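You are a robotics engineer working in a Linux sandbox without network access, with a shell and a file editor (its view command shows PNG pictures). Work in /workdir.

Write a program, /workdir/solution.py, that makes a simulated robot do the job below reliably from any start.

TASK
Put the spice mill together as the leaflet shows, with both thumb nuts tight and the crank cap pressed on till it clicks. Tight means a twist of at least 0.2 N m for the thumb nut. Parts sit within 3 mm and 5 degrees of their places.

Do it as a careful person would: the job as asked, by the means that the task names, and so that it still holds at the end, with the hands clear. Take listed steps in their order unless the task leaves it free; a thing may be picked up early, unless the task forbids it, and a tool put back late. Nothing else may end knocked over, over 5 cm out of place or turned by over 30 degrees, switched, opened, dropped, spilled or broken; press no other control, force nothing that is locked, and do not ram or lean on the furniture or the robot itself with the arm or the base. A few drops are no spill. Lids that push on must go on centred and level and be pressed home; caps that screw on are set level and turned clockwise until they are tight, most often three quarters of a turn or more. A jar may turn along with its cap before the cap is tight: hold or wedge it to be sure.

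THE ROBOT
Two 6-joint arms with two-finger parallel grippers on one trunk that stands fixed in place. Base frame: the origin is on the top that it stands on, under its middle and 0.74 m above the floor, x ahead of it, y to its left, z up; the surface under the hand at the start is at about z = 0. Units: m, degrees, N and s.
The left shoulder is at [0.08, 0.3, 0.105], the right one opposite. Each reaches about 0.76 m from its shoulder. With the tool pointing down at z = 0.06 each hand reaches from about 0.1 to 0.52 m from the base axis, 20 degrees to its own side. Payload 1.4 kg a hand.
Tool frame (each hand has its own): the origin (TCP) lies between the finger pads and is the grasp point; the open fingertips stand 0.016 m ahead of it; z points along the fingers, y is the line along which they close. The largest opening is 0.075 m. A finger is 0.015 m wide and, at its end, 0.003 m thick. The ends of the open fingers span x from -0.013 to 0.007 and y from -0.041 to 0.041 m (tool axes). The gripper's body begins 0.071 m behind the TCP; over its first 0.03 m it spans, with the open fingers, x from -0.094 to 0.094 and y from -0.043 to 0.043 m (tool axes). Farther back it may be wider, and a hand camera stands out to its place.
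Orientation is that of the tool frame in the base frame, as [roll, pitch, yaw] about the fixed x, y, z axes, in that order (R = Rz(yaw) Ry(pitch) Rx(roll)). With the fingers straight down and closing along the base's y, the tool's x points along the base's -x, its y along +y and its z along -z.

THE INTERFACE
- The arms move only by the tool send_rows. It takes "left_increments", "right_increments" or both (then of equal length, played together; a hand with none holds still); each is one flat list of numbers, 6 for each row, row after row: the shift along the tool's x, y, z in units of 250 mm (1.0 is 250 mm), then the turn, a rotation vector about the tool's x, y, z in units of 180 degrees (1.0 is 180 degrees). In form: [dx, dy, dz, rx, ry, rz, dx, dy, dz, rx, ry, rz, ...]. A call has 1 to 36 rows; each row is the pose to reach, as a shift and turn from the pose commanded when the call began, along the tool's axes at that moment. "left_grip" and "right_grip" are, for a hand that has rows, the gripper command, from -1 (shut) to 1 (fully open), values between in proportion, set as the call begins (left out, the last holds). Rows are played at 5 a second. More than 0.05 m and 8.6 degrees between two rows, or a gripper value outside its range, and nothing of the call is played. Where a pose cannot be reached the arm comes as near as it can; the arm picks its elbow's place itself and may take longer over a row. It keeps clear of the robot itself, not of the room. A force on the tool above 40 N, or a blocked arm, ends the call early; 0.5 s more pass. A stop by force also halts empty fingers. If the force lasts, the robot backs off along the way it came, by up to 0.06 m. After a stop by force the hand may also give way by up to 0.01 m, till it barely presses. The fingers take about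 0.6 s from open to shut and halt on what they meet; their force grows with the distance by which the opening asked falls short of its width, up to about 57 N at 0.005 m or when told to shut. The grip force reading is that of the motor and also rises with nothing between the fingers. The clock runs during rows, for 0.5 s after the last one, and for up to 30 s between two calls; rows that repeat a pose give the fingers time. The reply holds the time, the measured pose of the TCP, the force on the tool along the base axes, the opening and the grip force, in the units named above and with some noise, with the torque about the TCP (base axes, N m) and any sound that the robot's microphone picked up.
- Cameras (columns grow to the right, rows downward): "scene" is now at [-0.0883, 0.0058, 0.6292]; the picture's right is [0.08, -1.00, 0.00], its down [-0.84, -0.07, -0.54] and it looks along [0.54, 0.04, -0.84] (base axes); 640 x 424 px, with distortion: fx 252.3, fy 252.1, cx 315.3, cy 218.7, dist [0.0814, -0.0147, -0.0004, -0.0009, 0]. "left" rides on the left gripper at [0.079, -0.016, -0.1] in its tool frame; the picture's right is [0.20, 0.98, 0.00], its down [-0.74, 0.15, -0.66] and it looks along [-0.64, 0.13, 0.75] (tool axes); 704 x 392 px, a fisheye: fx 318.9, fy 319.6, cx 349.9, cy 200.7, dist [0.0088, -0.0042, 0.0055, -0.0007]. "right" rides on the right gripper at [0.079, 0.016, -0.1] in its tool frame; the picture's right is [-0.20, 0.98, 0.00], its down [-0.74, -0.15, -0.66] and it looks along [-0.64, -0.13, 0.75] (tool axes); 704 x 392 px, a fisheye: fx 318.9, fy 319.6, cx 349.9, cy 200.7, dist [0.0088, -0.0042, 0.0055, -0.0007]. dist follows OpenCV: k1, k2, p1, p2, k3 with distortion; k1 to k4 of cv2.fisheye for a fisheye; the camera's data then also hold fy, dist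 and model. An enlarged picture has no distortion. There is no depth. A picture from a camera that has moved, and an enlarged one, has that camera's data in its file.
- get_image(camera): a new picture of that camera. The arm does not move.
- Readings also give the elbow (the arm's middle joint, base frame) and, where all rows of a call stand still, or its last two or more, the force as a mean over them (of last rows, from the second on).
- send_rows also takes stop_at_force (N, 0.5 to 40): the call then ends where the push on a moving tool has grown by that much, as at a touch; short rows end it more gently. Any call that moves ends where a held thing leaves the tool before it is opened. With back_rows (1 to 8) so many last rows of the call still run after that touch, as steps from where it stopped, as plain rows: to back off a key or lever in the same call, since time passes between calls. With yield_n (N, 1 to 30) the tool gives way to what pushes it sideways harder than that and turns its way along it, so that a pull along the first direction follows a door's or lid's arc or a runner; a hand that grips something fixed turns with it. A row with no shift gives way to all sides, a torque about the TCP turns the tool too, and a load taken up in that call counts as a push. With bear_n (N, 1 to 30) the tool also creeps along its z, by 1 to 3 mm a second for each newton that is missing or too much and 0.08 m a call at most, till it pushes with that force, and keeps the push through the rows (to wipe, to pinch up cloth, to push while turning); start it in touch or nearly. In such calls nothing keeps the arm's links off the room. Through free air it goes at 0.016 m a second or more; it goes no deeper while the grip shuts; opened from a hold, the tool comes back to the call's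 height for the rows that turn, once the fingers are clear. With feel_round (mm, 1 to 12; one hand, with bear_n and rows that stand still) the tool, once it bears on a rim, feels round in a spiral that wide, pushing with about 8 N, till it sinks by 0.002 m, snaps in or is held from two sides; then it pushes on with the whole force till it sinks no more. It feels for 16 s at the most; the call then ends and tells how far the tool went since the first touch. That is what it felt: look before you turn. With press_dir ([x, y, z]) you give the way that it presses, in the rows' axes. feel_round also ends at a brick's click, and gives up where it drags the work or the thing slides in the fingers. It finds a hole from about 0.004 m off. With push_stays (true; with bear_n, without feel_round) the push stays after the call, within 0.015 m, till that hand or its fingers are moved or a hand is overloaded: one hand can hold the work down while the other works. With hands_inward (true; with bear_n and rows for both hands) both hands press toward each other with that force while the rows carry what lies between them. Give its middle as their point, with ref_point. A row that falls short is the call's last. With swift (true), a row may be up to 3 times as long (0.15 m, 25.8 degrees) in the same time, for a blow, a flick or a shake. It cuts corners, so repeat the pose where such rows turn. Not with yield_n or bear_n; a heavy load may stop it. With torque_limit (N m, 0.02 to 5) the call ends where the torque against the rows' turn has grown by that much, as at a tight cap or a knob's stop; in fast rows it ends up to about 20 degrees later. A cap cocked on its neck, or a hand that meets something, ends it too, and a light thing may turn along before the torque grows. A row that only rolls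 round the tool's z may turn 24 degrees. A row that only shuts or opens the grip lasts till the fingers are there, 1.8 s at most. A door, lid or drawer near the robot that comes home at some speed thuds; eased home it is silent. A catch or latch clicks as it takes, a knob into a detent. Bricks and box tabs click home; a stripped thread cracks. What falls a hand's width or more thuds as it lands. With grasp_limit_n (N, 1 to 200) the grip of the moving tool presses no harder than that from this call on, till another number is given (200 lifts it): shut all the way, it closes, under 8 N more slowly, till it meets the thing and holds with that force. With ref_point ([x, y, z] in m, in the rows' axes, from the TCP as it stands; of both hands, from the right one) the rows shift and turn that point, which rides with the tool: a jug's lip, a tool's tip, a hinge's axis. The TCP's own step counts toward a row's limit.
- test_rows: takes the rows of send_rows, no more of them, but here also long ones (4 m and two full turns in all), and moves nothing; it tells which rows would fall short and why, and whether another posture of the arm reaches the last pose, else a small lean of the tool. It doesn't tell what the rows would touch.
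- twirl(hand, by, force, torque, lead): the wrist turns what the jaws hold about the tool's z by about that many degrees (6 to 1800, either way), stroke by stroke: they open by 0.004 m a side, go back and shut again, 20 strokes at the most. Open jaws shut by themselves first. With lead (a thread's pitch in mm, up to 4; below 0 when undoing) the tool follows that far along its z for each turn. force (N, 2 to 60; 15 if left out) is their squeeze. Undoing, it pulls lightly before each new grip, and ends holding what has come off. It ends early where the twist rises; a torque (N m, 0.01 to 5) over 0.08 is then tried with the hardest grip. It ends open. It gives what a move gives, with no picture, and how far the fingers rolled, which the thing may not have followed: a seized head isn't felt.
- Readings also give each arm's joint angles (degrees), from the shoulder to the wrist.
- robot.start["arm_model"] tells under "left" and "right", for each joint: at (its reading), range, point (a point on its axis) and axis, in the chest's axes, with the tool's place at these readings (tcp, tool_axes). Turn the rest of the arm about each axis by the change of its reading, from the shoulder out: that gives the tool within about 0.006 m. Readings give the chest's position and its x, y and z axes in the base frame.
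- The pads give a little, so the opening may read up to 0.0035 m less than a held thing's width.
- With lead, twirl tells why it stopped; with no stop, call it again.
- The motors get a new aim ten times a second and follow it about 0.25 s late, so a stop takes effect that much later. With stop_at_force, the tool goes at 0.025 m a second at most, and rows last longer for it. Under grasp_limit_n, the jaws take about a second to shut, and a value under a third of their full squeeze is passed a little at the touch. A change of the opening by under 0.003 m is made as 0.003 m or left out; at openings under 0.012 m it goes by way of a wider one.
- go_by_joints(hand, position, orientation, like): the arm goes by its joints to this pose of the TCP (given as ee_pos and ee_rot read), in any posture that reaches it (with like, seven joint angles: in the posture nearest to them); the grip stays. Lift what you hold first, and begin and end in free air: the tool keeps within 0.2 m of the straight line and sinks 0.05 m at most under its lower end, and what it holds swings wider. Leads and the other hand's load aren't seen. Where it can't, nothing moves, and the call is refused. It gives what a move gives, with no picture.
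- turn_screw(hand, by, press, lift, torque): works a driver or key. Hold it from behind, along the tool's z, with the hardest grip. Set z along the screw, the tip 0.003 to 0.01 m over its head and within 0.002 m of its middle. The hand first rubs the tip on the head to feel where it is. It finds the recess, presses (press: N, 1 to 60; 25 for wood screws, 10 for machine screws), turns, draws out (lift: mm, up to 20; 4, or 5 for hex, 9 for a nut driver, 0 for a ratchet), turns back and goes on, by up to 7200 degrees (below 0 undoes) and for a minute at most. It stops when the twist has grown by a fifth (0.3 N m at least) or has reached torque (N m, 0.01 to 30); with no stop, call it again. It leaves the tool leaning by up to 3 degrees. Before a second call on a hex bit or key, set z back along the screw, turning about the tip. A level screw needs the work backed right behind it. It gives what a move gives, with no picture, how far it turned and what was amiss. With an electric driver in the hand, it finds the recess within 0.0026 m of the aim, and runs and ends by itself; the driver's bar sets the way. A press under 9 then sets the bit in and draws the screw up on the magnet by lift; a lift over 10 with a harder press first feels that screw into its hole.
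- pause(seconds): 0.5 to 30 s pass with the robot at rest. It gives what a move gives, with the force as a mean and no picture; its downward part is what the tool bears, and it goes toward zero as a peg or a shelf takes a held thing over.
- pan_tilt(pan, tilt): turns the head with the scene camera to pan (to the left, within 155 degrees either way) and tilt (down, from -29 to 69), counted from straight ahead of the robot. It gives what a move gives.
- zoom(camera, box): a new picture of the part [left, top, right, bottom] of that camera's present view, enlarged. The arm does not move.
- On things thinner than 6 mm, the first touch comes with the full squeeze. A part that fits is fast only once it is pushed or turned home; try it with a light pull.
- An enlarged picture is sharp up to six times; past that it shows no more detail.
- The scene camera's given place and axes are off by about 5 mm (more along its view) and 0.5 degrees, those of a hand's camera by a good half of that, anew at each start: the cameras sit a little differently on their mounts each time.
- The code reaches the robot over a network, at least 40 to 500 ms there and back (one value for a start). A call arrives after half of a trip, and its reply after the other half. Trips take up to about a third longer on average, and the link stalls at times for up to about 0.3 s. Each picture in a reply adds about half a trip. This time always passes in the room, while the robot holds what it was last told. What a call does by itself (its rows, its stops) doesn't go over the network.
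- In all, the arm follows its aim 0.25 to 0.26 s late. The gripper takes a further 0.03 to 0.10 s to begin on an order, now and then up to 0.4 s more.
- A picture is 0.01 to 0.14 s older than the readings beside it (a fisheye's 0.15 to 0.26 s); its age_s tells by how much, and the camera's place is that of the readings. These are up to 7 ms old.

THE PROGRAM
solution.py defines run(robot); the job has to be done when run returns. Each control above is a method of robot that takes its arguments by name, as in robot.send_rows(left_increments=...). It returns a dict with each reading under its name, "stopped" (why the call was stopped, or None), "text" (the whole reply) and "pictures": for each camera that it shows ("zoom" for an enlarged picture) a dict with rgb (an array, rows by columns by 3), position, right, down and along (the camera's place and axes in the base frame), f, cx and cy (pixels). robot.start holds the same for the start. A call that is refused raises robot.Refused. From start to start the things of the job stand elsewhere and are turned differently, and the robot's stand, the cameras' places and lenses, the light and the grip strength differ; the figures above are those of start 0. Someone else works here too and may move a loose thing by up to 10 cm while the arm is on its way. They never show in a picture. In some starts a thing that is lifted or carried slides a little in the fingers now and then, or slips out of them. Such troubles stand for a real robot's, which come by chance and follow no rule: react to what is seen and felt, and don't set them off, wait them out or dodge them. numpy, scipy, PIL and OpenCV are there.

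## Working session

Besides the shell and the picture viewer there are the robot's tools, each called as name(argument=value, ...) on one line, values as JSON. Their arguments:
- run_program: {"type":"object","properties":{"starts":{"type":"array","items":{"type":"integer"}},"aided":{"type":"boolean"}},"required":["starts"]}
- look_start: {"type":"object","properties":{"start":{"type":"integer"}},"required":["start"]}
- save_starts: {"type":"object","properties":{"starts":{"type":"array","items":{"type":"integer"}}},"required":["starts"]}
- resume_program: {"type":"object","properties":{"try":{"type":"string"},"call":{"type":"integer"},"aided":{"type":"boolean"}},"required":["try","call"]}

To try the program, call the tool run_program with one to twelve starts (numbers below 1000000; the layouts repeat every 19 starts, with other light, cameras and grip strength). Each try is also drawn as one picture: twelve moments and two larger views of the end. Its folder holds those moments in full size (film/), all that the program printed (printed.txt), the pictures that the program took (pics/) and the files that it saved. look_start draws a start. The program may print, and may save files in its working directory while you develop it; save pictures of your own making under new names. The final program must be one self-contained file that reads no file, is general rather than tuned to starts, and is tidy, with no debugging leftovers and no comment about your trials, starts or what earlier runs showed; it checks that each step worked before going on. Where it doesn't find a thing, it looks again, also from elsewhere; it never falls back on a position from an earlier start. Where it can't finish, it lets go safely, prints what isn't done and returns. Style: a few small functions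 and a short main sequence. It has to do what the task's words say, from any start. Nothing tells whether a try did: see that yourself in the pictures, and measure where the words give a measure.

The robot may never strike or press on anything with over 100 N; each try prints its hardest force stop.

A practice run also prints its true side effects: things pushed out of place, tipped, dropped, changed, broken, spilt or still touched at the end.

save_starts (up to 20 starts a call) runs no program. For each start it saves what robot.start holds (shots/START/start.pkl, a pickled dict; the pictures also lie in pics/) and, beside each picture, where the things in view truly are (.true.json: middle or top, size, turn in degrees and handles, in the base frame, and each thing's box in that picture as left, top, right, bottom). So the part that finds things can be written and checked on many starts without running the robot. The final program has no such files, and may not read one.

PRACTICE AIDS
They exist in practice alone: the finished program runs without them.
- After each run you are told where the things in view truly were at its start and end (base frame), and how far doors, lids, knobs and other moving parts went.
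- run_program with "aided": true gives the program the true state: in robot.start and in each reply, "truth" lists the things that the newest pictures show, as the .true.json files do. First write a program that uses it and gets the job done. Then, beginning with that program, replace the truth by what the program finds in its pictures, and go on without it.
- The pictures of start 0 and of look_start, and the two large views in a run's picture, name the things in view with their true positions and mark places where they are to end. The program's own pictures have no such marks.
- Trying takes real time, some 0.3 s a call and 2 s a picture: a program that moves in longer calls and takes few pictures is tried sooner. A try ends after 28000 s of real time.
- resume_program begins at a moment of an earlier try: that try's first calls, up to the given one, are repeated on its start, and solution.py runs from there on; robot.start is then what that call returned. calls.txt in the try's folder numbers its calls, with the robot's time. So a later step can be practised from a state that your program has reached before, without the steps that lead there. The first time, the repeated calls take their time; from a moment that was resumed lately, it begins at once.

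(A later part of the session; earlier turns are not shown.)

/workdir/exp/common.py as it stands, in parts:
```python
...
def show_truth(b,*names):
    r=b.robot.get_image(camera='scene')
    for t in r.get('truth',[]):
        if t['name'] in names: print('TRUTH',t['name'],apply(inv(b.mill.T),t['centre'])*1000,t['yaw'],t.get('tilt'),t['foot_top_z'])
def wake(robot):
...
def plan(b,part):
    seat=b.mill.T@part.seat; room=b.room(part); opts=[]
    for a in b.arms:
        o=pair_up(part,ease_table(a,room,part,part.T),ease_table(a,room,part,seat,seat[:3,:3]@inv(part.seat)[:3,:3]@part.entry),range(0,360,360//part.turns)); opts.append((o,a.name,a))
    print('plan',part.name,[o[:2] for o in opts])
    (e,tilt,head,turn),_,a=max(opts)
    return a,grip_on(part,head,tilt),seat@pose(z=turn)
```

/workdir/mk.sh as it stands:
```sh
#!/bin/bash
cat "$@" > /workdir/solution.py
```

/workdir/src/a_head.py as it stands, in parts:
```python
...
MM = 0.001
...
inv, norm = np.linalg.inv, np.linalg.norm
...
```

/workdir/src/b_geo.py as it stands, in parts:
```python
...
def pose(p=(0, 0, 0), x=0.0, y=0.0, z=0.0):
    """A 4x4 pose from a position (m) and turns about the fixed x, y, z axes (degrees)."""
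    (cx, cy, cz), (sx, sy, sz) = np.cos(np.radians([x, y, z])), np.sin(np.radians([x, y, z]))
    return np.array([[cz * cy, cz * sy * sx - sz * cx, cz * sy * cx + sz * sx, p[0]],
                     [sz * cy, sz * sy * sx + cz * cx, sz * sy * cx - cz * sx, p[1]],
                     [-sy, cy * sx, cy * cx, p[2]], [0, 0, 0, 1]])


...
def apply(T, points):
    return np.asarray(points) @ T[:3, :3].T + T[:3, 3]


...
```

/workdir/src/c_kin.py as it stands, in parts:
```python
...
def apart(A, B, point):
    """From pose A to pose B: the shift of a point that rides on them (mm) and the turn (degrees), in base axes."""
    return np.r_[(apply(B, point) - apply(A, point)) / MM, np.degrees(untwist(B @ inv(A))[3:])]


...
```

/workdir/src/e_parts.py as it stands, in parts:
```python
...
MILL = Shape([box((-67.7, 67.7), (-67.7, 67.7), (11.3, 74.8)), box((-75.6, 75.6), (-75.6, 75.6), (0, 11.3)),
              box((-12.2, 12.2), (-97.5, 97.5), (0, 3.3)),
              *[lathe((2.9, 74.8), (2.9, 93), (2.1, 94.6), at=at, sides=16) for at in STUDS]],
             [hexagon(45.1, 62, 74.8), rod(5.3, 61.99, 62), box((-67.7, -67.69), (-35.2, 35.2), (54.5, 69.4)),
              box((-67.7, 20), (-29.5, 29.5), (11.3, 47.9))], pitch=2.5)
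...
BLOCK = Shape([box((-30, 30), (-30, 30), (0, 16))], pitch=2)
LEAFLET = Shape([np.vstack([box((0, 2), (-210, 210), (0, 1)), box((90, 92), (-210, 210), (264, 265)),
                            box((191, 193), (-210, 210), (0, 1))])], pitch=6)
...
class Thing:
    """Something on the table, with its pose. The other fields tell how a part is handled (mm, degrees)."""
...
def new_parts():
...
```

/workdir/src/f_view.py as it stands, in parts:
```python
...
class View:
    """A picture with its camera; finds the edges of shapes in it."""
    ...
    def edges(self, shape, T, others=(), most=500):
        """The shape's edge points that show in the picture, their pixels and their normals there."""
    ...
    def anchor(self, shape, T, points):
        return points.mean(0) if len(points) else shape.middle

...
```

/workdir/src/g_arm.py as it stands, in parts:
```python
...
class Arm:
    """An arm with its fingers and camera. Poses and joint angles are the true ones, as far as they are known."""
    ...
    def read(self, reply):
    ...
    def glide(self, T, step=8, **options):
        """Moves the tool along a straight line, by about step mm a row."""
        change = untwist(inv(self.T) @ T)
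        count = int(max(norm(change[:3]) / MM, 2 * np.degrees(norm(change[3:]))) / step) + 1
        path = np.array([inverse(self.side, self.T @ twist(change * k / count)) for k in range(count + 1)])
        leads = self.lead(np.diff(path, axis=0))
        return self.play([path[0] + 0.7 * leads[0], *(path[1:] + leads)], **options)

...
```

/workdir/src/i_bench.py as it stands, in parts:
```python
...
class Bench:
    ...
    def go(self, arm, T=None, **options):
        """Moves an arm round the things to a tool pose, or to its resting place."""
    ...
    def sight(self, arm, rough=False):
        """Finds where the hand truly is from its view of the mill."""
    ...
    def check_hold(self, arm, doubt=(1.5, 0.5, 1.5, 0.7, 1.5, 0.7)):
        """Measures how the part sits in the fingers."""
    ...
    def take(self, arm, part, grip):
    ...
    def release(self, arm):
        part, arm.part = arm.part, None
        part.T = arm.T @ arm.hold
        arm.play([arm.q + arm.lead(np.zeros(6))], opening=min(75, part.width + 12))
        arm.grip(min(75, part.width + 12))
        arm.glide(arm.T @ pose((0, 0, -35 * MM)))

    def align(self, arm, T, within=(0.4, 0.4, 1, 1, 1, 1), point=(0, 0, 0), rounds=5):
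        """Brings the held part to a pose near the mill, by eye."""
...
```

```bash
cd /workdir && cat src/d_shape.py src/e_parts.py
```

```text
# ---------------------------------------------------------------- shapes (sizes in mm)

def box(xs, ys, zs):
    return np.array([(x, y, z) for x in xs for y in ys for z in zs]) * MM


def lathe(*profile, at=(0, 0), sides=36):
    """Corners of a body of revolution (or a prism with few sides) from (radius, height) pairs."""
    a = np.arange(sides) * 2 * np.pi / sides
    return np.vstack([np.c_[at[0] + r * np.cos(a), at[1] + r * np.sin(a), z + 0 * a] for r, z in profile]) * MM


def rod(radius, low, high, at=(0, 0)):
    return lathe((radius, low), (radius, high), at=at)


def hexagon(flats, low, high):
    return lathe((flats / 3 ** 0.5, low), (flats / 3 ** 0.5, high), sides=6)


def span(planes, points, rays, grow):
    """Where along the rays they enter and leave a convex body, grown by a margin."""
    slope = rays @ planes[:, :3].T
    t = (grow - planes[:, 3] - points @ planes[:, :3].T) / np.where(abs(slope) < 1e-12, 1e-12, slope)
    return np.where(slope < 0, t, -np.inf).max(1), np.where(slope < 0, np.inf, t).min(1)


def skin(corners, pitch):
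    """Points all over a convex body, about a pitch (mm) apart."""
    points = []
    for a, b, c in corners[ConvexHull(corners).simplices]:
        n = int(max(norm(b - a), norm(c - a), norm(c - b)) / MM / pitch) + 1
        points += [a + (b - a) * i / n + (c - a) * j / n for i in range(n + 1) for j in range(n + 1 - i)]
    points = np.array(points)[np.argsort(-norm(points - corners.mean(0), axis=1))]
    return points[np.unique((points / MM / pitch).round(), axis=0, return_index=True)[1]]


class Shape:
    """Convex bodies with convex holes, and sample points along all their edges."""

    def __init__(self, bodies, holes=(), pitch=1.5, creases=True):
        self.pieces, self.corners = bodies, np.vstack(bodies)
        self.middle = (self.corners.min(0) + self.corners.max(0)) / 2
        self.radius = norm(self.corners - self.middle, axis=1).max()
        self.bodies, self.holes, edges = [], [], []
        for k, corners in enumerate([*bodies, *holes]):
            hull, solid = ConvexHull(corners), k < len(bodies)
            (self.bodies if solid else self.holes).append(np.unique(hull.equations.round(7), axis=0))
            for face, slot in zip(*np.nonzero(hull.neighbors > np.arange(hull.nsimplex)[:, None])):
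                n1, n2 = hull.equations[[face, hull.neighbors[face, slot]], :3]
                a, b = corners[np.delete(hull.simplices[face], slot)]
                sharp, count = creases and n1 @ n2 < 0.6, max(1, round(norm(b - a) / MM / pitch))
                if sharp or (solid and n1 @ n2 < 0.99999):
                    edges += [np.r_[a + (b - a) * (i + 0.5) / count, unit(b - a), n1, n2, sharp] for i in range(count)]
        self.edges = np.array(edges)

    def cloud(self):
        return np.vstack([skin(corners, 9) for corners in self.pieces])

    def hides(self, points, eye):
        """Which of the points (in the shape's frame) the shape hides from the eye."""
        rays, start, hidden = eye - points, np.zeros(len(points)), np.zeros(len(points), bool)
        for planes in self.holes:
            enter, leave = span(planes, points, rays, 0.2 * MM)
            start = np.where((enter < 0) & (leave > start), leave, start)
        for planes in self.bodies:
            enter, leave = span(planes, points, rays, -0.1 * MM)
            hidden |= np.maximum(enter, start) < np.minimum(leave, 1)
        return hidden

    def outline(self, T, eye, others=()):
        """Points and directions (in the shape's frame) of the edges that the eye sees."""
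        e, own_eye = self.edges, apply(inv(T), eye)
        rays = own_eye - e[:, :3]
        e = e[(e[:, 12] > 0) | ((rays * e[:, 6:9]).sum(1) * (rays * e[:, 9:12]).sum(1) < 0)]
        e = e[~self.hides(e[:, :3], own_eye)]
        for shape, S in others:
            e = e[~shape.hides(apply(inv(S) @ T, e[:, :3]), apply(inv(S), eye))]
        return e[:, :3], e[:, 3:6]


@functools.cache
def fingers(opening):
    """Both fingers in the tool frame, from cuts given as z, back, front, thickness and the pad's set-back."""
    cuts = [(15.5, -5.6, 6.5, 2.8, 0), (-11.1, -28.9, 6.7, 7.4, 0.7), (-30, -44.9, 7.6, 14.2, 2.5), (-58, -75, 12, 25, 2.5)]
    rings = [np.array([(back, set_back, z), (front, 0, z), (front, thick, z)]) + (0, opening / 2, 0)
             for z, back, front, thick, set_back in cuts]
    return Shape([np.vstack(pair) * (MM, side * MM, MM) for side in (1, -1) for pair in zip(rings, rings[1:])], creases=False)


# ---------------------------------------------------------------- the things on the table

STUDS = [(50.9, -50.9), (-50.9, 50.9)]
MILL = Shape([box((-67.7, 67.7), (-67.7, 67.7), (11.3, 74.8)), box((-75.6, 75.6), (-75.6, 75.6), (0, 11.3)),
              box((-12.2, 12.2), (-97.5, 97.5), (0, 3.3)),
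              *[lathe((2.9, 74.8), (2.9, 93), (2.1, 94.6), at=at, sides=16) for at in STUDS]],
             [hexagon(45.1, 62, 74.8), rod(5.3, 61.99, 62), box((-67.7, -67.69), (-35.2, 35.2), (54.5, 69.4)),
              box((-67.7, 20), (-29.5, 29.5), (11.3, 47.9))], pitch=2.5)
DRAWER = Shape([box((3, 91.5), (-27.3, 27.3), (0, 32)), box((-3, 3), (-32, 32), (0, 39.3)),
                apply(pose((-3 * MM, 0, 19.8 * MM), y=-90), lathe((5.2, 0), (8.9, 13.9), (6.9, 18.1)))],
               [box((6.3, 88.2), (-24, 24), (2.3, 32))], pitch=2)
RING = Shape([hexagon(44.05, 0, 25.3)], [rod(17.7, 25.29, 25.3)])
SPINDLE = Shape([lathe((12.1, 8), (6.9, 32.8)), rod(6, 32.8, 90.3), hexagon(8, 90.3, 100.6), rod(3.3, 100.6, 108.5)], pitch=1)
HOPPER = Shape([np.vstack([box((-83, 83), (-12, 12), (0, 2.4)), box((-4.9, 4.9), (-35.4, 35.4), (0, 2.4))]),
                lathe((29.9, 2.4), (33.9, 47.8)), rod(10.63, 47.3, 62.7)],
               [rod(3.8, 0, 2.4, (72.1, 0)), rod(3.8, 0, 2.4, (-72.1, 0)), rod(6.3, 62.69, 62.7)], pitch=2)
NUT = Shape([lathe((12.75, 4.8), (12.75, 16.3), (12, 17.6)), rod(7, 0, 4.8)], [rod(3.25, 17.59, 17.6)], pitch=1)
CRANK = Shape([rod(9.93, 0, 10.8), box((0, 73.5), (-5.9, 5.9), (0.6, 4.1)),
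               lathe((5.8, 4.1), (10.4, 13.4), (10.4, 27.2), (7.1, 31.6), at=(70, 0))], [hexagon(8.4, 10.79, 10.8)], pitch=1)
CAP = Shape([lathe((8.6, 0), (8.6, 13), (7.6, 15.5), (4.5, 17.1), (0.5, 18))], pitch=1)
BLOCK = Shape([box((-30, 30), (-30, 30), (0, 16))], pitch=2)
LEAFLET = Shape([np.vstack([box((0, 2), (-210, 210), (0, 1)), box((90, 92), (-210, 210), (264, 265)),
                            box((191, 193), (-210, 210), (0, 1))])], pitch=6)


@dataclasses.dataclass(eq=False)
class Thing:
    """Something on the table, with its pose. The other fields tell how a part is handled (mm, degrees)."""
    name: str
    shape: Shape
    T: np.ndarray = None
    seat: np.ndarray = None       # its place in the mill's frame
    entry: tuple = (0, 0, 0)      # from the seat to where it is clear of the mill
    turns: int = 1                # in how many turned positions it is the same
    width: float = 0              # between the fingers
    tips: float = 0               # how low on it the fingertips reach
    headings: tuple = ALL_ROUND   # of the hand on it
    fitted: bool = False


def new_parts():
    def seat(x, y, z, turn=0):
        return pose(np.array([x, y, z]) * MM, z=turn)
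    across = tuple(a for a in ALL_ROUND if abs((a + 90) % 180 - 90) <= 45)
    return [Thing("drawer", DRAWER, None, seat(-70.7, 0, 11.3), (-92, 0, 0), 1, 64, 9, (0, 180)),
            Thing("ring burr", RING, None, seat(0, 0, 62), (0, 0, 13), 6, 44, 15.5, ALL_ROUND[::4]),
            Thing("spindle", SPINDLE, None, seat(0, 0, 54, -90), (0, 0, 34), 6, 12, 66),
            Thing("hopper", HOPPER, None, seat(0, 0, 74.8, -45), (0, 0, 90), 2, 21, 50),
            *[Thing("thumb nut", NUT, None, seat(*at, 77.2), (0, 0, 18), 24, 26, 4.5) for at in STUDS],
            Thing("crank", CRANK, None, seat(0, 0, 144.3, -90), (0, 0, 20), 1, 20, 2, across),
            Thing("crank cap", CAP, None, seat(0, 0, 155), (0, 0, 9), 24, 17, 2)]


class Room:
    """What a hand must keep clear of: the table, the robot's posts and the things, as boxes."""

    def __init__(self, things):
        posts = [box((0, 120), (y - 55, y + 55), (0, 170)) for y in (300, -300)] + [box((-130, -50), (-40, 40), (0, 700))]
        pieces = [(np.eye(4), corners) for corners in (box((-900, 900), (-900, 900), (-99, 0)), *posts)]
        for thing in things:
            steps = leaflet_steps() if thing.shape is LEAFLET else thing.shape.pieces
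            pieces += [(thing.T, corners) for corners in steps]
        self.frames = np.array([inv(T @ pose((c.min(0) + c.max(0)) / 2))[:3] for T, c in pieces], np.float32)
        self.halves = np.array([np.ptp(c, axis=0) / 2 for _, c in pieces], np.float32)

    def gap(self, T, points):
        """The least distance (mm) from the boxes to points given in the frame T."""
        frames = self.frames @ T.astype(np.float32)
        outside = np.maximum(abs(frames[..., :3] @ points.T.astype(np.float32) + frames[..., 3:]) - self.halves[..., None], 0)
        return float(np.sqrt((outside ** 2).sum(1).min())) / MM


def leaflet_steps():
    return [box((z * 0.34, 193), (-210, 210), (0, z + 22)) for z in range(0, 265, 22)]


@functools.cache
def hand_cloud(side, opening):
    """Points on the fingers (but for their very tips), the gripper and the camera, in the tool frame."""
    reach, camera = max(opening / 2 + 25, 50), -16 * side
    blocks = [box((-95, 15), (-reach, reach), (-100, -58)), box((-85, 0), (-40, 40), (-200, -100)),
              box((15, 96), (camera - 20, camera + 20), (-130, -82))]
    tips = fingers(opening).cloud
    return np.vstack([tips[tips[:, 2] < 12 * MM] - (0, 0, 4 * MM), *[skin(corners, 15) for corners in blocks]])
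```

```bash
cd /workdir && cat src/f_view.py src/g_arm.py
```

```text
HALF = 0.0
# ---------------------------------------------------------------- seeing

def camera_pose(picture):
    T = pose(picture["position"])
    T[:3, :3] = Rotation.from_matrix(np.array([picture["right"], picture["down"], picture["along"]]).T).as_matrix()
    return T


class View:
    """A picture with its camera; finds the edges of shapes in it."""

    def __init__(self, picture, T, blinds=()):
        self.data, self.rgb, self.blinds, self.maps = picture, picture["rgb"], list(blinds), {}
        self.T, self.eye, self.f = T, T[:3, 3], picture["f"]
        self.size = np.array(self.rgb.shape[1::-1])
        tone = np.log(cv2.GaussianBlur(self.rgb.astype(np.float32), (0, 0), 1.0) + 20)
        tone += 0.7 * (tone - tone.mean(2, keepdims=True))
        self.slopes = [cv2.Sobel(tone, -1, dx, 1 - dx, scale=1 / 8) for dx in (1, 0)]
        self.faint = max(0.012, 3 * np.median(norm(self.slopes[0][::4, ::4], axis=2)))

    def pixels(self, points):
        c, k = apply(inv(self.T), points), self.data.get("dist")
        flat = c[..., :2] / np.maximum(c[..., 2:], 1e-4)
        r = norm(flat, axis=-1, keepdims=True) + 1e-9
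        if self.data.get("model") == "fisheye":
            flat *= np.arctan(r) / r * np.polyval([*k[3::-1], 1], np.arctan(r) ** 2)
        elif k is not None:
            flat *= np.polyval([k[4], k[1], k[0], 1], np.minimum(r, 2) ** 2)
        return flat * [self.f, self.data.get("fy", self.f)] + [self.data["cx"] - HALF, self.data["cy"] - HALF]

    def inside(self, uv, border=3):
        return ((uv > border) & (uv < self.size - border)).all(-1)

    def edges(self, shape, T, others=(), most=500):
        """The shape's edge points that show in the picture, their pixels and their normals there."""
        points, along = shape.outline(T, self.eye, [*self.blinds, *others])
        uv = self.pixels(apply(T, points))
        normal = unit(self.pixels(apply(T, points + along * 1e-4)) - uv)[:, ::-1] * (1, -1)
        keep = np.flatnonzero(self.inside(uv))
        keep = keep[np.linspace(0, len(keep), min(most, len(keep)), endpoint=False).astype(int)]
        return points[keep], uv[keep], normal[keep]

    def contrast(self, uv, normal):
        """How steeply the colour changes across edges with these normals at these pixels."""
        gx, gy = (cv2.remap(g, uv.astype(np.float32), None, cv2.INTER_LINEAR) for g in self.slopes)
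        nx, ny = normal[:, 0, None, None], normal[:, 1, None, None]
        return np.maximum(norm(gx * nx + gy * ny, axis=2) - 0.7 * norm(gy * nx - gx * ny, axis=2), 0)

    def match(self, uv, normal, blur):
        """For each edge point, the offset to the likeliest picture edge near it and the trust in that."""
        offsets = np.arange(-int(3 * blur + 2), int(3 * blur + 3))
        line = uv[:, None] + offsets[:, None] * normal[:, None]
        g = sum(self.contrast(line + s * normal[:, None, ::-1] * (1, -1), normal) for s in (-1.5, 0, 1.5)) / 3
        before, g, after = g[:, :-2], g[:, 1:-1], g[:, 2:]
        place = offsets[1:-1] + np.clip(0.5 * (before - after) / (before + after - 2 * g - 1e-9), -0.5, 0.5)
        trust = ((g > before) & (g >= after)) * g ** 2 / (g ** 2 + self.faint ** 2) * np.exp(-0.5 * (place / blur) ** 2)
        rows, best = np.arange(len(uv)), (trust * np.sqrt(g)).argmax(1)
        return place[rows, best], trust[rows, best]

    def windows(self, step, n):
        """Coarse maps of the edges in eight directions, as windows of n cells to each side."""
        if step not in self.maps:
            across = [norm(self.slopes[0] * math.cos(a) + self.slopes[1] * math.sin(a), axis=2) for a in np.arange(8) * np.pi / 8]
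            clean = [cv2.dilate(np.maximum(across[k] - 0.7 * across[k - 4], 0), np.ones((step | 1, step | 1))) for k in range(8)]
            self.maps[step] = np.array([cv2.GaussianBlur((g / (g + 2 * self.faint))[::step, ::step], (0, 0), 0.8) for g in clean])
        padded = np.pad(self.maps[step], ((0, 0), (n, n + 1), (n, n + 1)))
        return np.lib.stride_tricks.sliding_window_view(padded, (2 * n + 1, 2 * n + 1), (1, 2))

    def search(self, shape, poses, reach, others=(), level=False):
        """Slides each pose by up to reach (mm) across the picture to where it fits best; gives them best first."""
        scale = self.f * MM / norm(apply(poses[0], shape.middle) - self.eye)
        step = max(1, int(np.ceil(reach * scale / 24)), int(0.6 * scale))
        n, found = int(reach * scale / step) + 1, []
        windows = self.windows(step, n)
        for T in poses:
            _, uv, normal = self.edges(shape, T, others, most=200)
            bins = np.round(np.arctan2(normal[:, 1], normal[:, 0]) * 8 / np.pi).astype(int) % 8
            u, v = np.round(uv / step).astype(int).T
            scores = windows[bins, v, u].sum(0) / max(len(uv), 20)
            middle = apply(T, self.anchor(shape, T, _))
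            goal = self.pixels(middle) + (np.array(np.unravel_index(scores.argmax(), scores.shape))[::-1] - n) * step
            ways = np.eye(3)[:2] if level else np.linalg.svd([middle - self.eye])[2][1:]
            for _ in range(2):
                here = self.pixels(middle)
                move = np.linalg.lstsq((self.pixels(middle + MM * ways) - here).T / MM, goal - here, rcond=None)[0] @ ways
                middle, T = middle + move, pose(move) @ T
            found.append((scores.max(), T))
        return [T for _, T in sorted(found, key=lambda pair: -pair[0])]

    def anchor(self, shape, T, points):
        return points.mean(0) if len(points) else shape.middle

    def fit(self, shape, T, prior, doubt, frame, others=(), slack=2.0):
        """The pose near T that lays the shape's edges on the picture's, and the share of them that agree.

        doubt tells how far the prior pose may be off along (mm) and about (degrees) the axes of the frame."""
        stiffness = 1 / (np.array(doubt) * UNITS + 1e-7)
        first = max(2.0, slack * MM * self.f / norm(apply(T, shape.middle) - self.eye))
        for blur in np.r_[np.geomspace(first, 1.5, 6), 1.5, 1.5]:
            points, uv, normal = self.edges(shape, T, others)
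            if len(points) < 12:
                return T, 0.0
            offset, trust = self.match(uv, normal, blur)
            local = apply(inv(frame) @ T, points)
            rates = np.array([((self.pixels(apply(frame @ twist(d * 1e-5), local)) - uv) * normal).sum(1) for d in np.eye(6)]).T / 1e-5
            step, drift = np.zeros(6), untwist(inv(frame) @ T @ inv(prior) @ frame)
            for _ in range(4):
                weight = np.sqrt(trust / (1 + (2 * (offset - rates @ step) / blur) ** 2) * min(1, 60 / len(uv))) / (0.5 * blur)
                step = np.linalg.lstsq(np.vstack([rates * weight[:, None], np.diag(stiffness)]),
                                       np.r_[offset * weight, -drift * stiffness], rcond=None)[0]
            T = frame @ twist(step) @ inv(frame) @ T
        return T, trust.mean()

    def locate(self, shape, prior, doubt, frame=None, others=(), guesses=12, fits=3):
        """Like fit, but from the best of several guesses within the doubt."""
        frame = prior if frame is None else frame
        spread = np.array(doubt) * UNITS
        poses = [frame @ twist(d * spread) @ inv(frame) @ prior for d in SCATTER[:guesses]]
        reach = 2 * max(doubt[:3]) + 2
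        starts = self.search(shape, poses, reach, others, level=doubt[2] == 0)[:fits] + [prior]
        slack = min(3.0, 0.06 * shape.radius / MM + 0.3)
        results = [self.fit(shape, T, prior, doubt, frame, others, slack) for T in starts]
        return max(results, key=lambda result: result[1])


UNITS = np.repeat([MM, np.pi / 180], 3)
SCATTER = np.vstack([np.zeros(6), np.random.default_rng(0).uniform(-1.2, 1.2, (99, 6))])


# ---------------------------------------------------------------- an arm

class Arm:
    """An arm with its fingers and camera. Poses and joint angles are the true ones, as far as they are known."""

    def __init__(self, robot, name):
        self.robot, self.name, self.side = robot, name, 1 if name == "left" else -1
        self.offset, self.slack, self.motors = np.zeros(6), np.zeros(6), np.zeros(6)
        self.part, self.hold = None, None
        self.lag = np.array([[-0.4, -1.65, -1.15, -1.3, -1.0, -0.95], [0.4, 1.3, 0.9, 1.2, 1.0, 1.0]])
        self.read(robot.start)
        self.sent = self.reading
        self.mount = inv(self.T) @ camera_pose(robot.start["pictures"][name])
        self.lens = View(robot.start["pictures"][name], self.mount)

    def read(self, reply):
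        self.reply = reply
        self.reading = pose(reply[self.name + "_ee_pos"], *reply[self.name + "_ee_rot"])
        self.opening = reply[self.name + "_grip_width"] / MM
        self.force = np.array(reply[self.name + "_wrist_force"])
        motors = np.delete(reply[self.name + "_joint angles"], 2)
        self.slack, self.motors = np.clip(self.slack - (motors - self.motors), -BACKLASH, BACKLASH), motors
        if reply.get("stopped"):
            self.sent = self.reading

    @property
    def q(self):
        return inverse(self.side, self.reading) + self.offset + self.slack

    @property
    def T(self):
        return forward(self.side, self.q)

    @property
    def aim(self):
        return inverse(self.side, self.sent) + self.offset

    def jump(self, q):
        """Goes by the robot's own joint move, after which the commanded pose is known for sure."""
        T = forward(self.side, q - self.offset)
        self.read(self.robot.go_by_joints(hand=self.name, position=T[:3, 3].tolist(),
                                          orientation=Rotation.from_matrix(T[:3, :3]).as_euler("xyz", degrees=True).tolist()))
        self.sent = T

    def play(self, aims, pace=1.0, opening=None, **options):
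        """Leads the joints through these aims, in rows of up to pace times 35 mm or 7 degrees."""
        last, rows = self.aim - self.offset, []
        for aim in np.clip(np.array(aims) - self.offset, LOW + 0.5, HIGH - 0.5):
            change = apart(forward(self.side, last), forward(self.side, aim), (0, 0, 0))
            count = int(max(norm(change[:3]) / 35, norm(change[3:]) / 7, abs(aim - last).max() / 7) / pace) + 1
            rows += [forward(self.side, q) for q in np.linspace(last, aim, count + 1)[1:]]
            last = aim
        if opening is not None:
            options[self.name + "_grip"] = float(np.clip(opening / 37.5 - 1, -1, 1))
        for k in range(0, len(rows), 36):
            steps = [untwist(inv(self.sent) @ T) / np.repeat([0.25, np.pi], 3) for T in rows[k:k + 36]]
            self.sent = rows[k:k + 36][-1]
            self.read(self.robot.send_rows(**{self.name + "_increments": np.ravel(steps).tolist()}, **options))
            if self.reply["stopped"]:
                return False
        return True

    def lead(self, change):
        """How far ahead of the joints to aim so that they make this change against their friction."""
        way = np.clip(change / 0.15, -1, 1)
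        return self.lag.mean(0) + way * ((self.lag[1] - self.lag[0]) / 2 + BACKLASH) - (1 - abs(way)) * self.slack

    def travel(self, q, **options):
        return self.play([q + self.lead(q - self.q)] * 2, **options)

    def glide(self, T, step=8, **options):
        """Moves the tool along a straight line, by about step mm a row."""
        change = untwist(inv(self.T) @ T)
        count = int(max(norm(change[:3]) / MM, 2 * np.degrees(norm(change[3:]))) / step) + 1
        path = np.array([inverse(self.side, self.T @ twist(change * k / count)) for k in range(count + 1)])
        leads = self.lead(np.diff(path, axis=0))
        return self.play([path[0] + 0.7 * leads[0], *(path[1:] + leads)], **options)

    def best_nudge(self, T, point, within):
        """The change of as few joints as will do to bring the tool to a pose."""
        error, rates = apart(self.T, T, point) / within, jacobian(self.side, self.q, point) / np.array(within)[:, None]
        changes = [np.linalg.lstsq(rates * chosen, error, rcond=None)[0] * chosen for chosen in SUBSETS]
        return min(changes, key=lambda d: ((error - rates @ d) ** 2).sum() + ((rates * (d != 0) * JITTER) ** 2).sum())

    def settle(self, T, point=(0, 0, 0), within=(1, 1, 1, 1, 1, 1), tries=6):
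        """Nudges the joints until a point of the tool is at its place within so many mm and degrees."""
        extra = np.zeros(6)
        for _ in range(tries):
            if (abs(apart(self.T, T, point)) < within).all():
                break
            change, before = self.best_nudge(T, point, within), self.motors
            if DEBUG > 1: print('   settle', apart(self.T, T, point), 'want', change, end=' ')
            way = np.sign(change)
            aim = self.q + change + self.lead(way) + way * extra
            self.play([(self.aim + aim) / 2, aim])
            moved = (self.motors - before) * way > 0.15
            extra = np.where(moved, 0, extra + 0.15 * abs(way))
            for j in np.flatnonzero(moved):
                row = int(way[j] > 0)
                self.lag[row, j] += 0.4 * (aim[j] - self.offset[j] - self.motors[j] - self.lag[row, j])
            if DEBUG > 1: print('got', self.motors - before)

    def grip(self, opening, **options):
        self.play([self.aim] * 5, opening=opening, **options)

    def cloud(self):
        points = hand_cloud(self.side, int(np.ceil(self.opening / 5)) * 5)
        return np.vstack([points, apply(self.hold, self.part.shape.cloud)]) if self.part else points

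    def look(self, at=None, radius=0.0):
        """A picture from the hand; enlarged round a place, if one is given."""
        if at is None:
            picture = self.robot.get_image(camera=self.name)["pictures"][self.name]
        else:
            at = apply(inv(self.T), at)
            half = np.clip(self.lens.f * radius / norm(at - self.lens.eye), 59, 195)
            u, v = np.clip(self.lens.pixels(at), half, self.lens.size - half)
            picture = self.robot.zoom(camera=self.name, box=[int(x) for x in (u - half, v - half, u + half, v + half)])["pictures"]["zoom"]
        return View(picture, self.T @ self.mount, [(fingers(round(self.opening)), self.T)])

    def align_camera(self):
        """Finds the camera's true place on the hand from where it sees the fingertips."""
        view, tips = self.look(self.T[:3, 3], 0.052), fingers(round(self.opening, 1))
        view.blinds = []
        T, share = view.locate(tips, self.T, (3, 3, 3, 0.1, 0.1, 0.4))
        if DEBUG: print('mount', self.name, untwist(inv(self.T) @ T) / UNITS, round(share, 2))
        self.mount = inv(T) @ self.T @ self.mount
        self.lens.T, self.lens.eye = self.mount, self.mount[:3, 3]

    def learn(self, seen, known):
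        """Corrects the joint angles from a thing that was seen at one pose and is known to be at another."""
        self.offset = self.offset + inverse(self.side, known @ inv(seen) @ self.T) - self.q


JITTER = np.array([0.1, 0.2, 0.25, 0.18, 0.1, 0.1])
BACKLASH = np.array([0.17, 0, 0, 0, 0.15, 0.12])
SUBSETS = np.array(list(itertools.product((0, 1), repeat=6)))[1:]
STIFFNESS = np.radians([80, 80, 80, 10, 10, 10])
REST = np.array([5, -25, 75, 60, 90, 0.0])
```

```bash
cd /workdir && cat src/h_plan.py src/i_bench.py exp/common.py exp/e3.py
```

```text
# ---------------------------------------------------------------- choosing how to take a part

TILTS = (0, 8, 16, 24, 32, 40, 48)


def moved(T, x=0.0, y=0.0, z=0.0):
    """The pose shifted along the base axes (mm)."""
    return pose(np.array([x, y, z]) * MM) @ T


def grip_on(part, heading, tilt):
    """The tool's pose in the part's frame."""
    height = part.tips + 5 * math.cos(math.radians(tilt)) + 7 * math.sin(math.radians(tilt))
    return hand_down((0, 0, height * MM), heading, tilt) @ pose((1.5 * MM, 0, -10.5 * MM))


def gape(part):
    return min(75, part.width + 20)


def joint_room(arm, T):
    """How far (degrees) the joints are from their limits at a tool pose."""
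    q = inverse(arm.side, T) - arm.offset
    return min((q - LOW).min(), (HIGH - q).min(), (155 - q[2]) / 2)


def ease(arm, room, poses, opening):
    """How well the tool poses suit the arm: above 0 they can be done, and 10 is ample."""
    joints = min(joint_room(arm, T) for T in poses) - 2
    if joints < 0:
        return joints
    cloud = hand_cloud(arm.side, opening)
    return min(10, 1.5 * joints, min(room.gap(T, cloud) for T in poses) - 3)


def ease_table(arm, room, part, T, entry=None):
    """The ease of taking the part at T, or of fitting it there from the entry, for each tilt and heading."""
    table = np.full((len(TILTS), len(ALL_ROUND)), -99.0)
    for (i, tilt), (j, heading) in itertools.product(enumerate(TILTS), enumerate(ALL_ROUND)):
        tool = T @ grip_on(part, heading, tilt)
        if entry is None:
            poses = [tool, moved(tool, z=25), tool @ pose((0, 0, -35 * MM))]
        else:
            poses = [tool, moved(tool, *entry), moved(tool, *np.add(entry, (0, 0, 8)))]
        table[i, j] = ease(arm, room, poses, gape(part) if entry is None else min(75, part.width + 10))
        table[i, j] -= 0.06 * tilt + 0.01 * abs(inverse(arm.side, tool)[5])
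    return table


def pair_up(part, taking, leaving, turns):
    """The best (ease, tilt, heading, turn) for a part that may be left turned by any of the turns."""
    options = [(min(a, b) + 0.2 * (a + b), tilt, heading, turn)
               for i, tilt in enumerate(TILTS) for heading in part.headings for turn in turns
               for a, b in [(taking[i, heading // 15], leaving[i, (heading + turn) // 15 % 24])]]
    return max(options)


def route(arm, room, goal):
    """Joint waypoints to the goal that keep clear of the room; the shoulder lifts the arm as far as that takes."""
    cloud, start, up = arm.cloud(), arm.q, np.array([0, -1, 0, 0, 0, 0])
    ends = [min(25, 0.7 * room.gap(forward(arm.side, q), cloud)) for q in (start, goal)]
    best, best_margin = None, -np.inf
    for lifts in sorted(itertools.product((0, 8, 16, 28, 45), repeat=2), key=sum):
        way = [start, start + lifts[0] * up, goal + lifts[1] * up, goal]
        path = np.vstack([np.linspace(a, b, int(abs(b - a).max() / 2.5) + 2) for a, b in zip(way, way[1:])])
        needs = np.min([end + 2.5 * abs(path - q).max(1) for end, q in zip(ends, (start, goal))], axis=0).clip(0, 25)
        margin = min(room.gap(forward(arm.side, q), cloud) - need for q, need in zip(path, needs))
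        if margin >= 0:
            return way[1:]
        if margin > best_margin:
            best, best_margin = way[1:], margin
    if DEBUG: print('route margin', best_margin)
    return best


# ---------------------------------------------------------------- the bench: looking, moving, taking

class Bench:
    def __init__(self, robot):
        self.robot, self.arms = robot, [Arm(robot, "left"), Arm(robot, "right")]
        self.parts = new_parts()
        self.mill, self.block, self.leaflet = Thing("mill", MILL), Thing("block", BLOCK), Thing("leaflet", LEAFLET)

    def things(self, *but):
        held = [arm.part for arm in self.arms]
        return [t for t in (self.mill, self.block, self.leaflet, *self.parts) if t.T is not None and t not in (*but, *held)]

    def room(self, *but):
        return Room(self.things(*but))

    def blinds(self, thing, arm=None):
        """The shapes that may hide the thing."""
        middle = apply(thing.T, thing.shape.middle)
        near = [(t.shape, t.T) for t in self.things(thing, self.leaflet)
                if norm(apply(t.T, t.shape.middle) - middle) < t.shape.radius + thing.shape.radius + 0.06]
        return near + ([(arm.part.shape, arm.T @ arm.hold)] if arm and arm.part not in (None, thing) else [])

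    def go(self, arm, T=None, **options):
        """Moves an arm round the things to a tool pose, or to its resting place."""
        goal = REST if T is None else inverse(arm.side, T)
        way = route(arm, self.room(), goal)
        points = [arm.q] + [q for q, after in zip(way, way[1:]) if abs(q - after).max() > 0.1] + [goal]
        aims = [b + arm.lead(b - a) for a, b in zip(points, points[1:]) if abs(b - a).max() > 0.1]
        if aims and not arm.play(aims + aims[-1:], **options):
            raise Trouble(f"the {arm.name} arm was stopped on its way: {arm.reply['stopped']}")

    def sight(self, arm, rough=False):
        """Finds where the hand truly is from its view of the mill."""
        view = arm.look() if rough else arm.look(apply(self.mill.T, (0, 0, 0.075)), 0.11)
        doubt, guesses = ((12, 12, 8, 4, 4, 4), 100) if rough else ((3, 3, 3, 1, 1, 1), 12)
        T, share = view.locate(MILL, self.mill.T, doubt, arm.T, self.blinds(self.mill, arm), guesses, 6 if rough else 3)
        if DEBUG: print(f'  sight {share:.2f}', apart(arm.T, self.mill.T @ inv(T) @ arm.T, (0, 0, 0)), snap(view, [(MILL, T, self.blinds(self.mill, arm))], 'sight'))
        if share > 0.55:
            arm.learn(T, self.mill.T)
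        return share > 0.55

    def spot(self, arm, part, doubt):
        """Finds a part anew from the hand, near where it is thought to be."""
        view = arm.look(apply(part.T, part.shape.middle), part.shape.radius + 2 * doubt[0] * MM)
        T, share = view.locate(part.shape, part.T, doubt, others=self.blinds(part, arm))
        if DEBUG: print(f'  spot {part.name} {share:.2f}', apart(part.T, T, (0, 0, 0)), snap(view, [(part.shape, T, self.blinds(part, arm))], 'spot'))
        if share > 0.45:
            part.T = T
        return share > 0.45

    def check_hold(self, arm, doubt=(1.5, 0.5, 1.5, 0.7, 1.5, 0.7)):
        """Measures how the part sits in the fingers."""
        part = arm.part
        if abs(arm.opening - part.width) > 4.5:
            raise Trouble(f"the {part.name} is not in the fingers")
        view = arm.look(apply(arm.T @ arm.hold, part.shape.middle), part.shape.radius + 8 * MM)
        T, share = view.locate(part.shape, arm.T @ arm.hold, doubt, arm.T @ pose((0, 0, 0.01)))
        if DEBUG: print(f'  hold {part.name} {arm.opening:.1f} {share:.2f}', untwist(inv(arm.T) @ T @ inv(arm.hold)) / UNITS, snap(view, [(part.shape, T, ())], 'hold'))
        if share < 0.4:
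            raise Trouble(f"the {part.name} sits askew in the fingers")
        arm.hold = inv(arm.T) @ T

    def take(self, arm, part, grip):
        self.go(arm, part.T @ grip @ pose((0, 0, -45 * MM)), opening=gape(part))
        if not self.spot(arm, part, (10, 10, 5, 1, 1, 4)):
            raise Trouble(f"the {part.name} is not where it was")
        arm.glide(part.T @ grip @ pose((0, 0, -12 * MM)))
        if not self.spot(arm, part, (2, 2, 2, 0.7, 0.7, 1)):
            raise Trouble(f"the {part.name} is not where it was")
        arm.glide(part.T @ grip, step=4)
        arm.settle(part.T @ grip, (0, 0, 0.01), (1, 1, 1, 1.2, 1.2, 1.5))
        arm.grip(0)
        arm.part, arm.hold = part, inv(arm.T) @ part.T
        arm.hold[1, 3] -= apply(arm.hold, (0, 0, (part.tips + 5) * MM))[1]
        arm.glide(moved(arm.T, z=25), step=5)
        self.check_hold(arm)

    def release(self, arm):
        part, arm.part = arm.part, None
        part.T = arm.T @ arm.hold
        arm.play([arm.q + arm.lead(np.zeros(6))], opening=min(75, part.width + 12))
        arm.grip(min(75, part.width + 12))
        arm.glide(arm.T @ pose((0, 0, -35 * MM)))

    def align(self, arm, T, within=(0.4, 0.4, 1, 1, 1, 1), point=(0, 0, 0), rounds=5):
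        """Brings the held part to a pose near the mill, by eye."""
        for _ in range(rounds):
            self.sight(arm)
            at = apply(arm.hold, point)
            error = apart(arm.T, T @ inv(arm.hold), at)
            if DEBUG: print('  align', error)
            if (abs(error) < np.multiply(within, 1.2)).all():
                break
            if abs(error).max() > 4:
                arm.glide(T @ inv(arm.hold), step=4)
            arm.settle(T @ inv(arm.hold), at, within)


import pickle,time
DEBUG=1
np.set_printoptions(precision=2,suppress=True,linewidth=200)
SN=[0]
def snap(v,items,tag):
    im=v.rgb[...,::-1].copy()
    for shape,T,others in items:
        p,uv,n=v.edges(shape,T,others,most=1500)
        if len(uv):
            o,t=v.match(uv,n,1.5)
            for u,tt in zip(uv,t): cv2.circle(im,tuple(int(x) for x in u*16),14,(0,255,0) if tt>.3 else (0,0,255),-1,cv2.LINE_AA,4)
    SN[0]+=1; cv2.imwrite(f'd{SN[0]:03d}_{tag}.jpg',im); return f'#{SN[0]}'
NAME={'mill drawer':0,'ring burr':1,'burr spindle':2,'brass hopper':3,'thumb nut':4,'mill crank':6,'crank cap':7}
MILLY={0:.18,1:-.069,2:-.12,3:-.02,4:-.02,5:.031,6:.03,8:-.069,9:.18,10:.03,11:-.02,12:-.02,13:-.02,14:-.069,15:-.069,16:-.07,17:.18,18:-.02}
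def tpose(t):
    n=t['name']; c=t['centre']; T=pose((c[0],c[1],max(t['foot_top_z'][0],0)),z=t['yaw'])
    if n=='mill drawer': return T@pose(z=90)@pose((-0.034,0,0))
    if n=='ring burr': return T@pose(z=90)
    if n=='mill crank': return T@pose((-0.0355,0,0))
    if n=='leaflet': return T@pose(z=90)@pose((-0.096,0,0))
    return T
def truth_in(b,truth):
    nut=0
    for t in truth:
        if t['name'] in NAME:
            k=NAME[t['name']]
            if k==4: k+=nut; nut+=1
            b.parts[k].T=tpose(t)
        elif t['name']=='spindle block': b.block.T=tpose(t)
        elif t['name']=='leaflet': b.leaflet.T=tpose(t)
def show_truth(b,*names):
    r=b.robot.get_image(camera='scene')
    for t in r.get('truth',[]):
        if t['name'] in names: print('TRUTH',t['name'],apply(inv(b.mill.T),t['centre'])*1000,t['yaw'],t.get('tilt'),t['foot_top_z'])
def wake(robot):
    b=Bench(robot)
    for a in b.arms:
        a.play([[a.q[0],0,88,75,90,0]]); a.jump(np.array([5,-5,88,75,90,0.])); a.travel(REST)
        a.align_camera()
    robot.pan_tilt(pan=0,tilt=58); r=robot.get_image(camera='scene'); truth_in(b,robot.start['truth']); truth_in(b,r['truth'])
    v=View(r['pictures']['scene'],camera_pose(r['pictures']['scene']))
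    T=v.search(MILL,[pose((.3255,0.03,0))],170,level=True)[0]; T,q=v.locate(MILL,T,(10,10,0,0,0,3)); print('mill',T[:2,3]*1000,heading(T),q)
    b.mill.T=T
    for a in b.arms:
        az=np.degrees(np.arctan2(T[1,3]-0.3*a.side,T[0,3]-0.06))
        U=next(U for tilt in range(5,60,3) for U in [hand_down(T[:3,3]+(0,0,.14),az,tilt)] if joint_room(a,U)>6)
        b.go(a,U); b.sight(a,True); b.sight(a); print('offset',a.offset); b.go(a)
    return b
def plan(b,part):
    seat=b.mill.T@part.seat; room=b.room(part); opts=[]
    for a in b.arms:
        o=pair_up(part,ease_table(a,room,part,part.T),ease_table(a,room,part,seat,seat[:3,:3]@inv(part.seat)[:3,:3]@part.entry),range(0,360,360//part.turns)); opts.append((o,a.name,a))
    print('plan',part.name,[o[:2] for o in opts])
    (e,tilt,head,turn),_,a=max(opts)
    return a,grip_on(part,head,tilt),seat@pose(z=turn)
def run(robot):
    b=wake(robot)
    part=b.parts[1]
    t=time.process_time(); a,grip,seat=plan(b,part); print('t',time.process_time()-t)
    b.take(a,part,grip)
    b.go(a,moved(seat,z=25)@inv(a.hold)); b.check_hold(a)
    b.align(a,moved(seat,z=16))
    pickle.dump((b.mill.T,seat,a.hold,a.offset,a.sent),open('state.pkl','wb'))
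    for z in (10,5,0,-5):
        T=moved(seat,z=z)@inv(a.hold)
        if z==10: a.settle(T,a.hold[:3,3],(.4,.4,1,2,2,2),tries=1)
        else: a.glide(T,step=3)
        print(z,apart(seat,a.T@a.hold,(0,0,0)),a.force)
    b.sight(a); b.check_hold(a); print(apart(seat,a.T@a.hold,(0,0,0)))
    b.release(a); b.go(a); show_truth(b,'ring burr')
```

```bash
cd /workdir && cat runs/018_start3/printed.txt; ls runs/018_start3 runs/018_start3/pics | head -80; cat runs/018_start3/calls.txt | tail -50; cat start0/pics/000_scene.true.json 2>/dev/null | head -50
```

```text
mount left [ 2.71 -1.72 -1.83 -0.04  0.03  0.07] 0.51
mount right [-1.17  1.41  1.04  0.01  0.04  0.11] 0.53
mill [315.03 -16.03] 0.5183425720521349 0.7751957352861616
  sight 0.83 [-13.77  -2.97   0.34  -1.54  -1.07   0.07] #1
  sight 0.79 [ 0.62 -0.61  0.16  0.26  0.5  -0.1 ] #2
offset [ 1.61 -3.06  4.57 -2.86 -0.02  1.62]
  sight 0.78 [-13.34  11.77   0.29   0.89  -2.11   0.15] #3
  sight 0.77 [ 0.69  0.08 -0.1  -0.07  0.31  0.02] #4
offset [ 2.85 -1.74  2.49 -2.46  1.24  2.52]
plan ring burr [((np.float64(7.189851068632185), 0, 0, 60), 'left'), ((np.float64(7.580682175271539), 32, 120, 300), 'right')]
t 0.46383828699999974
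  spot ring burr 0.75 [-15.86  -3.38   7.85   0.5    1.25   0.27] #5
  spot ring burr 0.72 [-2.8   0.07  0.76 -0.06  0.06  0.43] #6
  hold ring burr 43.5 0.71 [-0.78  0.05 -0.1   0.09 -0.13  0.06] #7
  hold ring burr 43.5 0.69 [-0.    0.01  0.04 -0.   -0.03 -0.01] #8
  sight 0.70 [ 1.48 -1.05  3.66 -0.81 -0.91 -0.09] #9
  align [ 2.8   6.28 -5.01  2.6  -0.42 -0.14]
  sight 0.68 [-0.35  0.39  0.46  0.22  0.01  0.1 ] #10
  align [ 0.24 -1.16  0.13 -0.46  0.03 -0.19]
  sight 0.69 [ 0.13 -0.01 -0.23 -0.23 -0.2   0.09] #11
  align [-0.66  0.35  0.8  -0.08  0.27  0.05]
  sight 0.69 [ 0.21 -0.26 -0.13 -0.04  0.07 -0.04] #12
  align [-0.32  0.55  1.18 -0.06  0.11  0.23]
  sight 0.70 [-0.33  0.48  0.31  0.07 -0.08  0.19] #13
  align [-0.01  0.37 -0.49 -0.18  0.55 -0.67]
10 [-0.11  0.29 11.43 -0.43 -0.28  1.97] [-0.5 -0.5  0.8]
5 [ 0.55  0.41  4.84  0.04 -0.22 -0.12] [1.9 1.1 0.3]
0 [ 0.09  0.47 -0.32  0.05 -0.08 -0.05] [-0.2 -0.3  3.9]
-5 [ 0.76  0.97 -0.66  0.19 -0.24 -0.1 ] [-1.2 -1.3  8.7]
  sight 0.68 [ 0.08 -1.14  0.27  0.48 -0.13  0.14] #14
  hold ring burr 43.5 0.57 [-0.11  0.01 -0.13  0.04  0.66 -0.01] #15
[ 0.75 -0.19 -0.24  0.08 -0.09  0.02]
TRUTH ring burr [ 9.93 -4.06 73.  ] -150.0 0 [0.06, 0.086]
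runs/018_start3:
calls.txt
d001_sight.jpg
d002_sight.jpg
d003_sight.jpg
d004_sight.jpg
d005_spot.jpg
d006_spot.jpg
d007_hold.jpg
d008_hold.jpg
d009_sight.jpg
d010_sight.jpg
d011_sight.jpg
d012_sight.jpg
d013_sight.jpg
d014_sight.jpg
d015_hold.jpg
film
film.png
pics
printed.txt
solution.py
state.pkl

runs/018_start3/pics:
000_left.json
000_left.png
000_right.json
000_right.png
000_scene.json
000_scene.png
005_zoom.json
005_zoom.png
010_zoom.json
010_zoom.png
012_scene.json
012_scene.png
014_left.json
014_left.png
015_zoom.json
015_zoom.png
020_right.json
020_right.png
021_zoom.json
021_zoom.png
026_zoom.json
026_zoom.png
028_zoom.json
028_zoom.png
033_zoom.json
033_zoom.png
036_zoom.json
036_zoom.png
037_zoom.json
037_zoom.png
047_zoom.json
047_zoom.png
056_zoom.json
056_zoom.png
064_zoom.json
064_zoom.png
073_zoom.json
073_zoom.png
079_zoom.json
079_zoom.png
080_zoom.json
080_zoom.png
087_scene.json
087_scene.png
20 43.0 s zoom
21 45.4 s send_rows
22 45.8 s zoom
23 48.2 s send_rows
24 50.3 s send_rows
25 52.6 s send_rows
26 53.0 s zoom
27 57.5 s send_rows
28 57.8 s zoom
29 58.7 s zoom
30 61.3 s send_rows
31 62.5 s send_rows
32 63.8 s send_rows
33 65.1 s send_rows
34 66.4 s send_rows
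35 67.7 s send_rows
36 68.9 s send_rows
37 69.3 s zoom
38 71.7 s send_rows
39 72.9 s send_rows
40 74.2 s send_rows
41 75.4 s send_rows
42 76.7 s send_rows
43 78.0 s send_rows
44 78.4 s zoom
45 80.8 s send_rows
46 82.0 s send_rows
47 83.3 s send_rows
48 84.6 s send_rows
49 85.9 s send_rows
50 87.2 s send_rows
51 87.5 s zoom
52 90.0 s send_rows
53 91.2 s send_rows
54 92.5 s send_rows
55 93.8 s send_rows
56 95.0 s send_rows
57 96.3 s send_rows
58 96.6 s zoom
59 99.0 s send_rows
60 100.7 s send_rows
61 102.2 s send_rows
62 103.7 s send_rows
63 104.1 s zoom
64 105.6 s zoom
65 107.7 s send_rows
66 109.6 s send_rows
67 111.6 s send_rows
68 115.0 s send_rows
69 115.4 s get_image
```

View /workdir/start0/pics/000_scene.png

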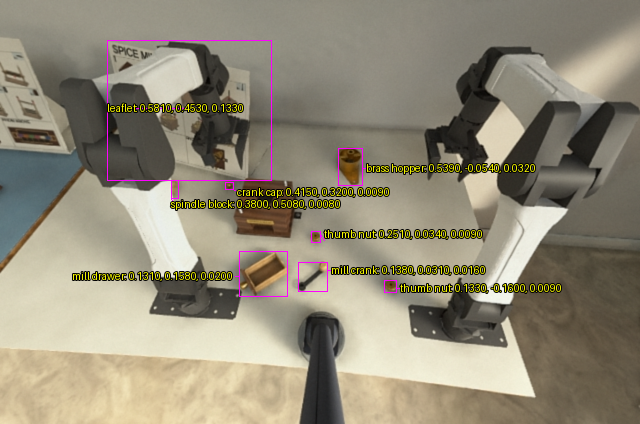

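```bash
cd /workdir && sed -i '1{/HALF = 0.0/d}' src/f_view.py && sed -i 's/ - HALF//g' src/f_view.py && python3 - <<'E'
import re
s=open('src/f_view.py').read()
s=s.replace("_, uv, normal = self.edges(shape, T, others, most=200)","points, uv, normal = self.edges(shape, T, others, most=200)")
s=s.replace("middle = apply(T, self.anchor(shape, T, _))","middle = apply(T, points.mean(0) if len(points) else shape.middle)")
s=s.replace("""    def anchor(self, shape, T, points):
        return points.mean(0) if len(points) else shape.middle

""","")
open('src/f_view.py','w').write(s)
s=open('src/h_plan.py').read()
s=s.replace("0.06 * tilt","0.12 * tilt")
open('src/h_plan.py','w').write(s)
E
cat >> exp/common.py <<'E'
class Tap:
    def __init__(s,robot,n=0): s.r=robot; s.n=n; s.start=robot.start; s.Refused=robot.Refused
    def __getattr__(s,k):
        f=getattr(s.r,k)
        def g(**kw):
            s.n+=1; r=f(**kw); s.last=r
            t=r['text']
            if r.get('stopped'): print('   STOP',s.n,r['stopped'])
            for key in r:
                if 'sound' in key and r[key]: print('   SOUND',s.n,r[key])
            return r
        return g
def save(b,tag):
    st=dict(n=b.robot.n,things=[{k:v for k,v in vars(t).items() if k in('T','fitted')} for t in (b.mill,b.block,b.leaflet,*b.parts)],
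      arms=[{k:(b.parts.index(v) if k=='part' and v else v.data if k=='lens' else {} if k=='reply' else v) for k,v in vars(a).items() if k!='robot'} for a in b.arms],
      rest={k:v for k,v in vars(b).items() if k not in('robot','arms','parts','mill','block','leaflet')})
    pickle.dump(st,open(f'ck_{tag}.pkl','wb')); print('CHECKPOINT',tag,b.robot.n)
def load(robot,run,tag):
    import glob
    st=pickle.load(open(glob.glob(f'/workdir/runs/{run}*/ck_{tag}.pkl')[0],'rb'))
    b=Bench.__new__(Bench); b.robot=Tap(robot,st['n']); b.parts=new_parts(); vars(b).update(st['rest'])
    b.mill, b.block, b.leaflet = Thing("mill", MILL), Thing("block", BLOCK), Thing("leaflet", LEAFLET)
    for t,d in zip((b.mill,b.block,b.leaflet,*b.parts),st['things']): vars(t).update(d)
    b.arms=[]
    for d in st['arms']:
        a=Arm.__new__(Arm); vars(a).update(d); a.robot=b.robot; a.lens=View(d['lens'],a.mount); a.part=None if d['part'] is None else b.parts[d['part']]; b.arms.append(a)
    return b
E
cat > exp/e4.py <<'E'
def run(robot):
    b=wake(Tap(robot)); save(b,'wake')
    for p in b.parts: plan(b,p)
    part=b.parts[0]
    a,grip,seat=plan(b,part)
    b.take(a,part,grip)
    b.go(a,seat@pose((-0.110,0,0.004))@inv(a.hold)); b.check_hold(a)
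    b.align(a,seat@pose((-0.100,0,0.002)),(2,.7,.7,1,1,1),(0.09,0,0))
    save(b,'entry')
    for x in (-80,-50,-20,-8):
        T=seat@pose((x*MM,0,0.002))@inv(a.hold)
        a.glide(T,step=4); b.sight(a)
        print(x,apart(seat,a.T@a.hold,(0,0,0)),a.force)
    b.check_hold(a); print(apart(seat,a.T@a.hold,(0,0,0)))
    b.release(a); save(b,'released'); show_truth(b,'mill drawer')
    print(b.robot.last['text'])
E
./mk.sh src/[a-i]_*.py exp/common.py exp/e4.py
```

```text
(no output)
```

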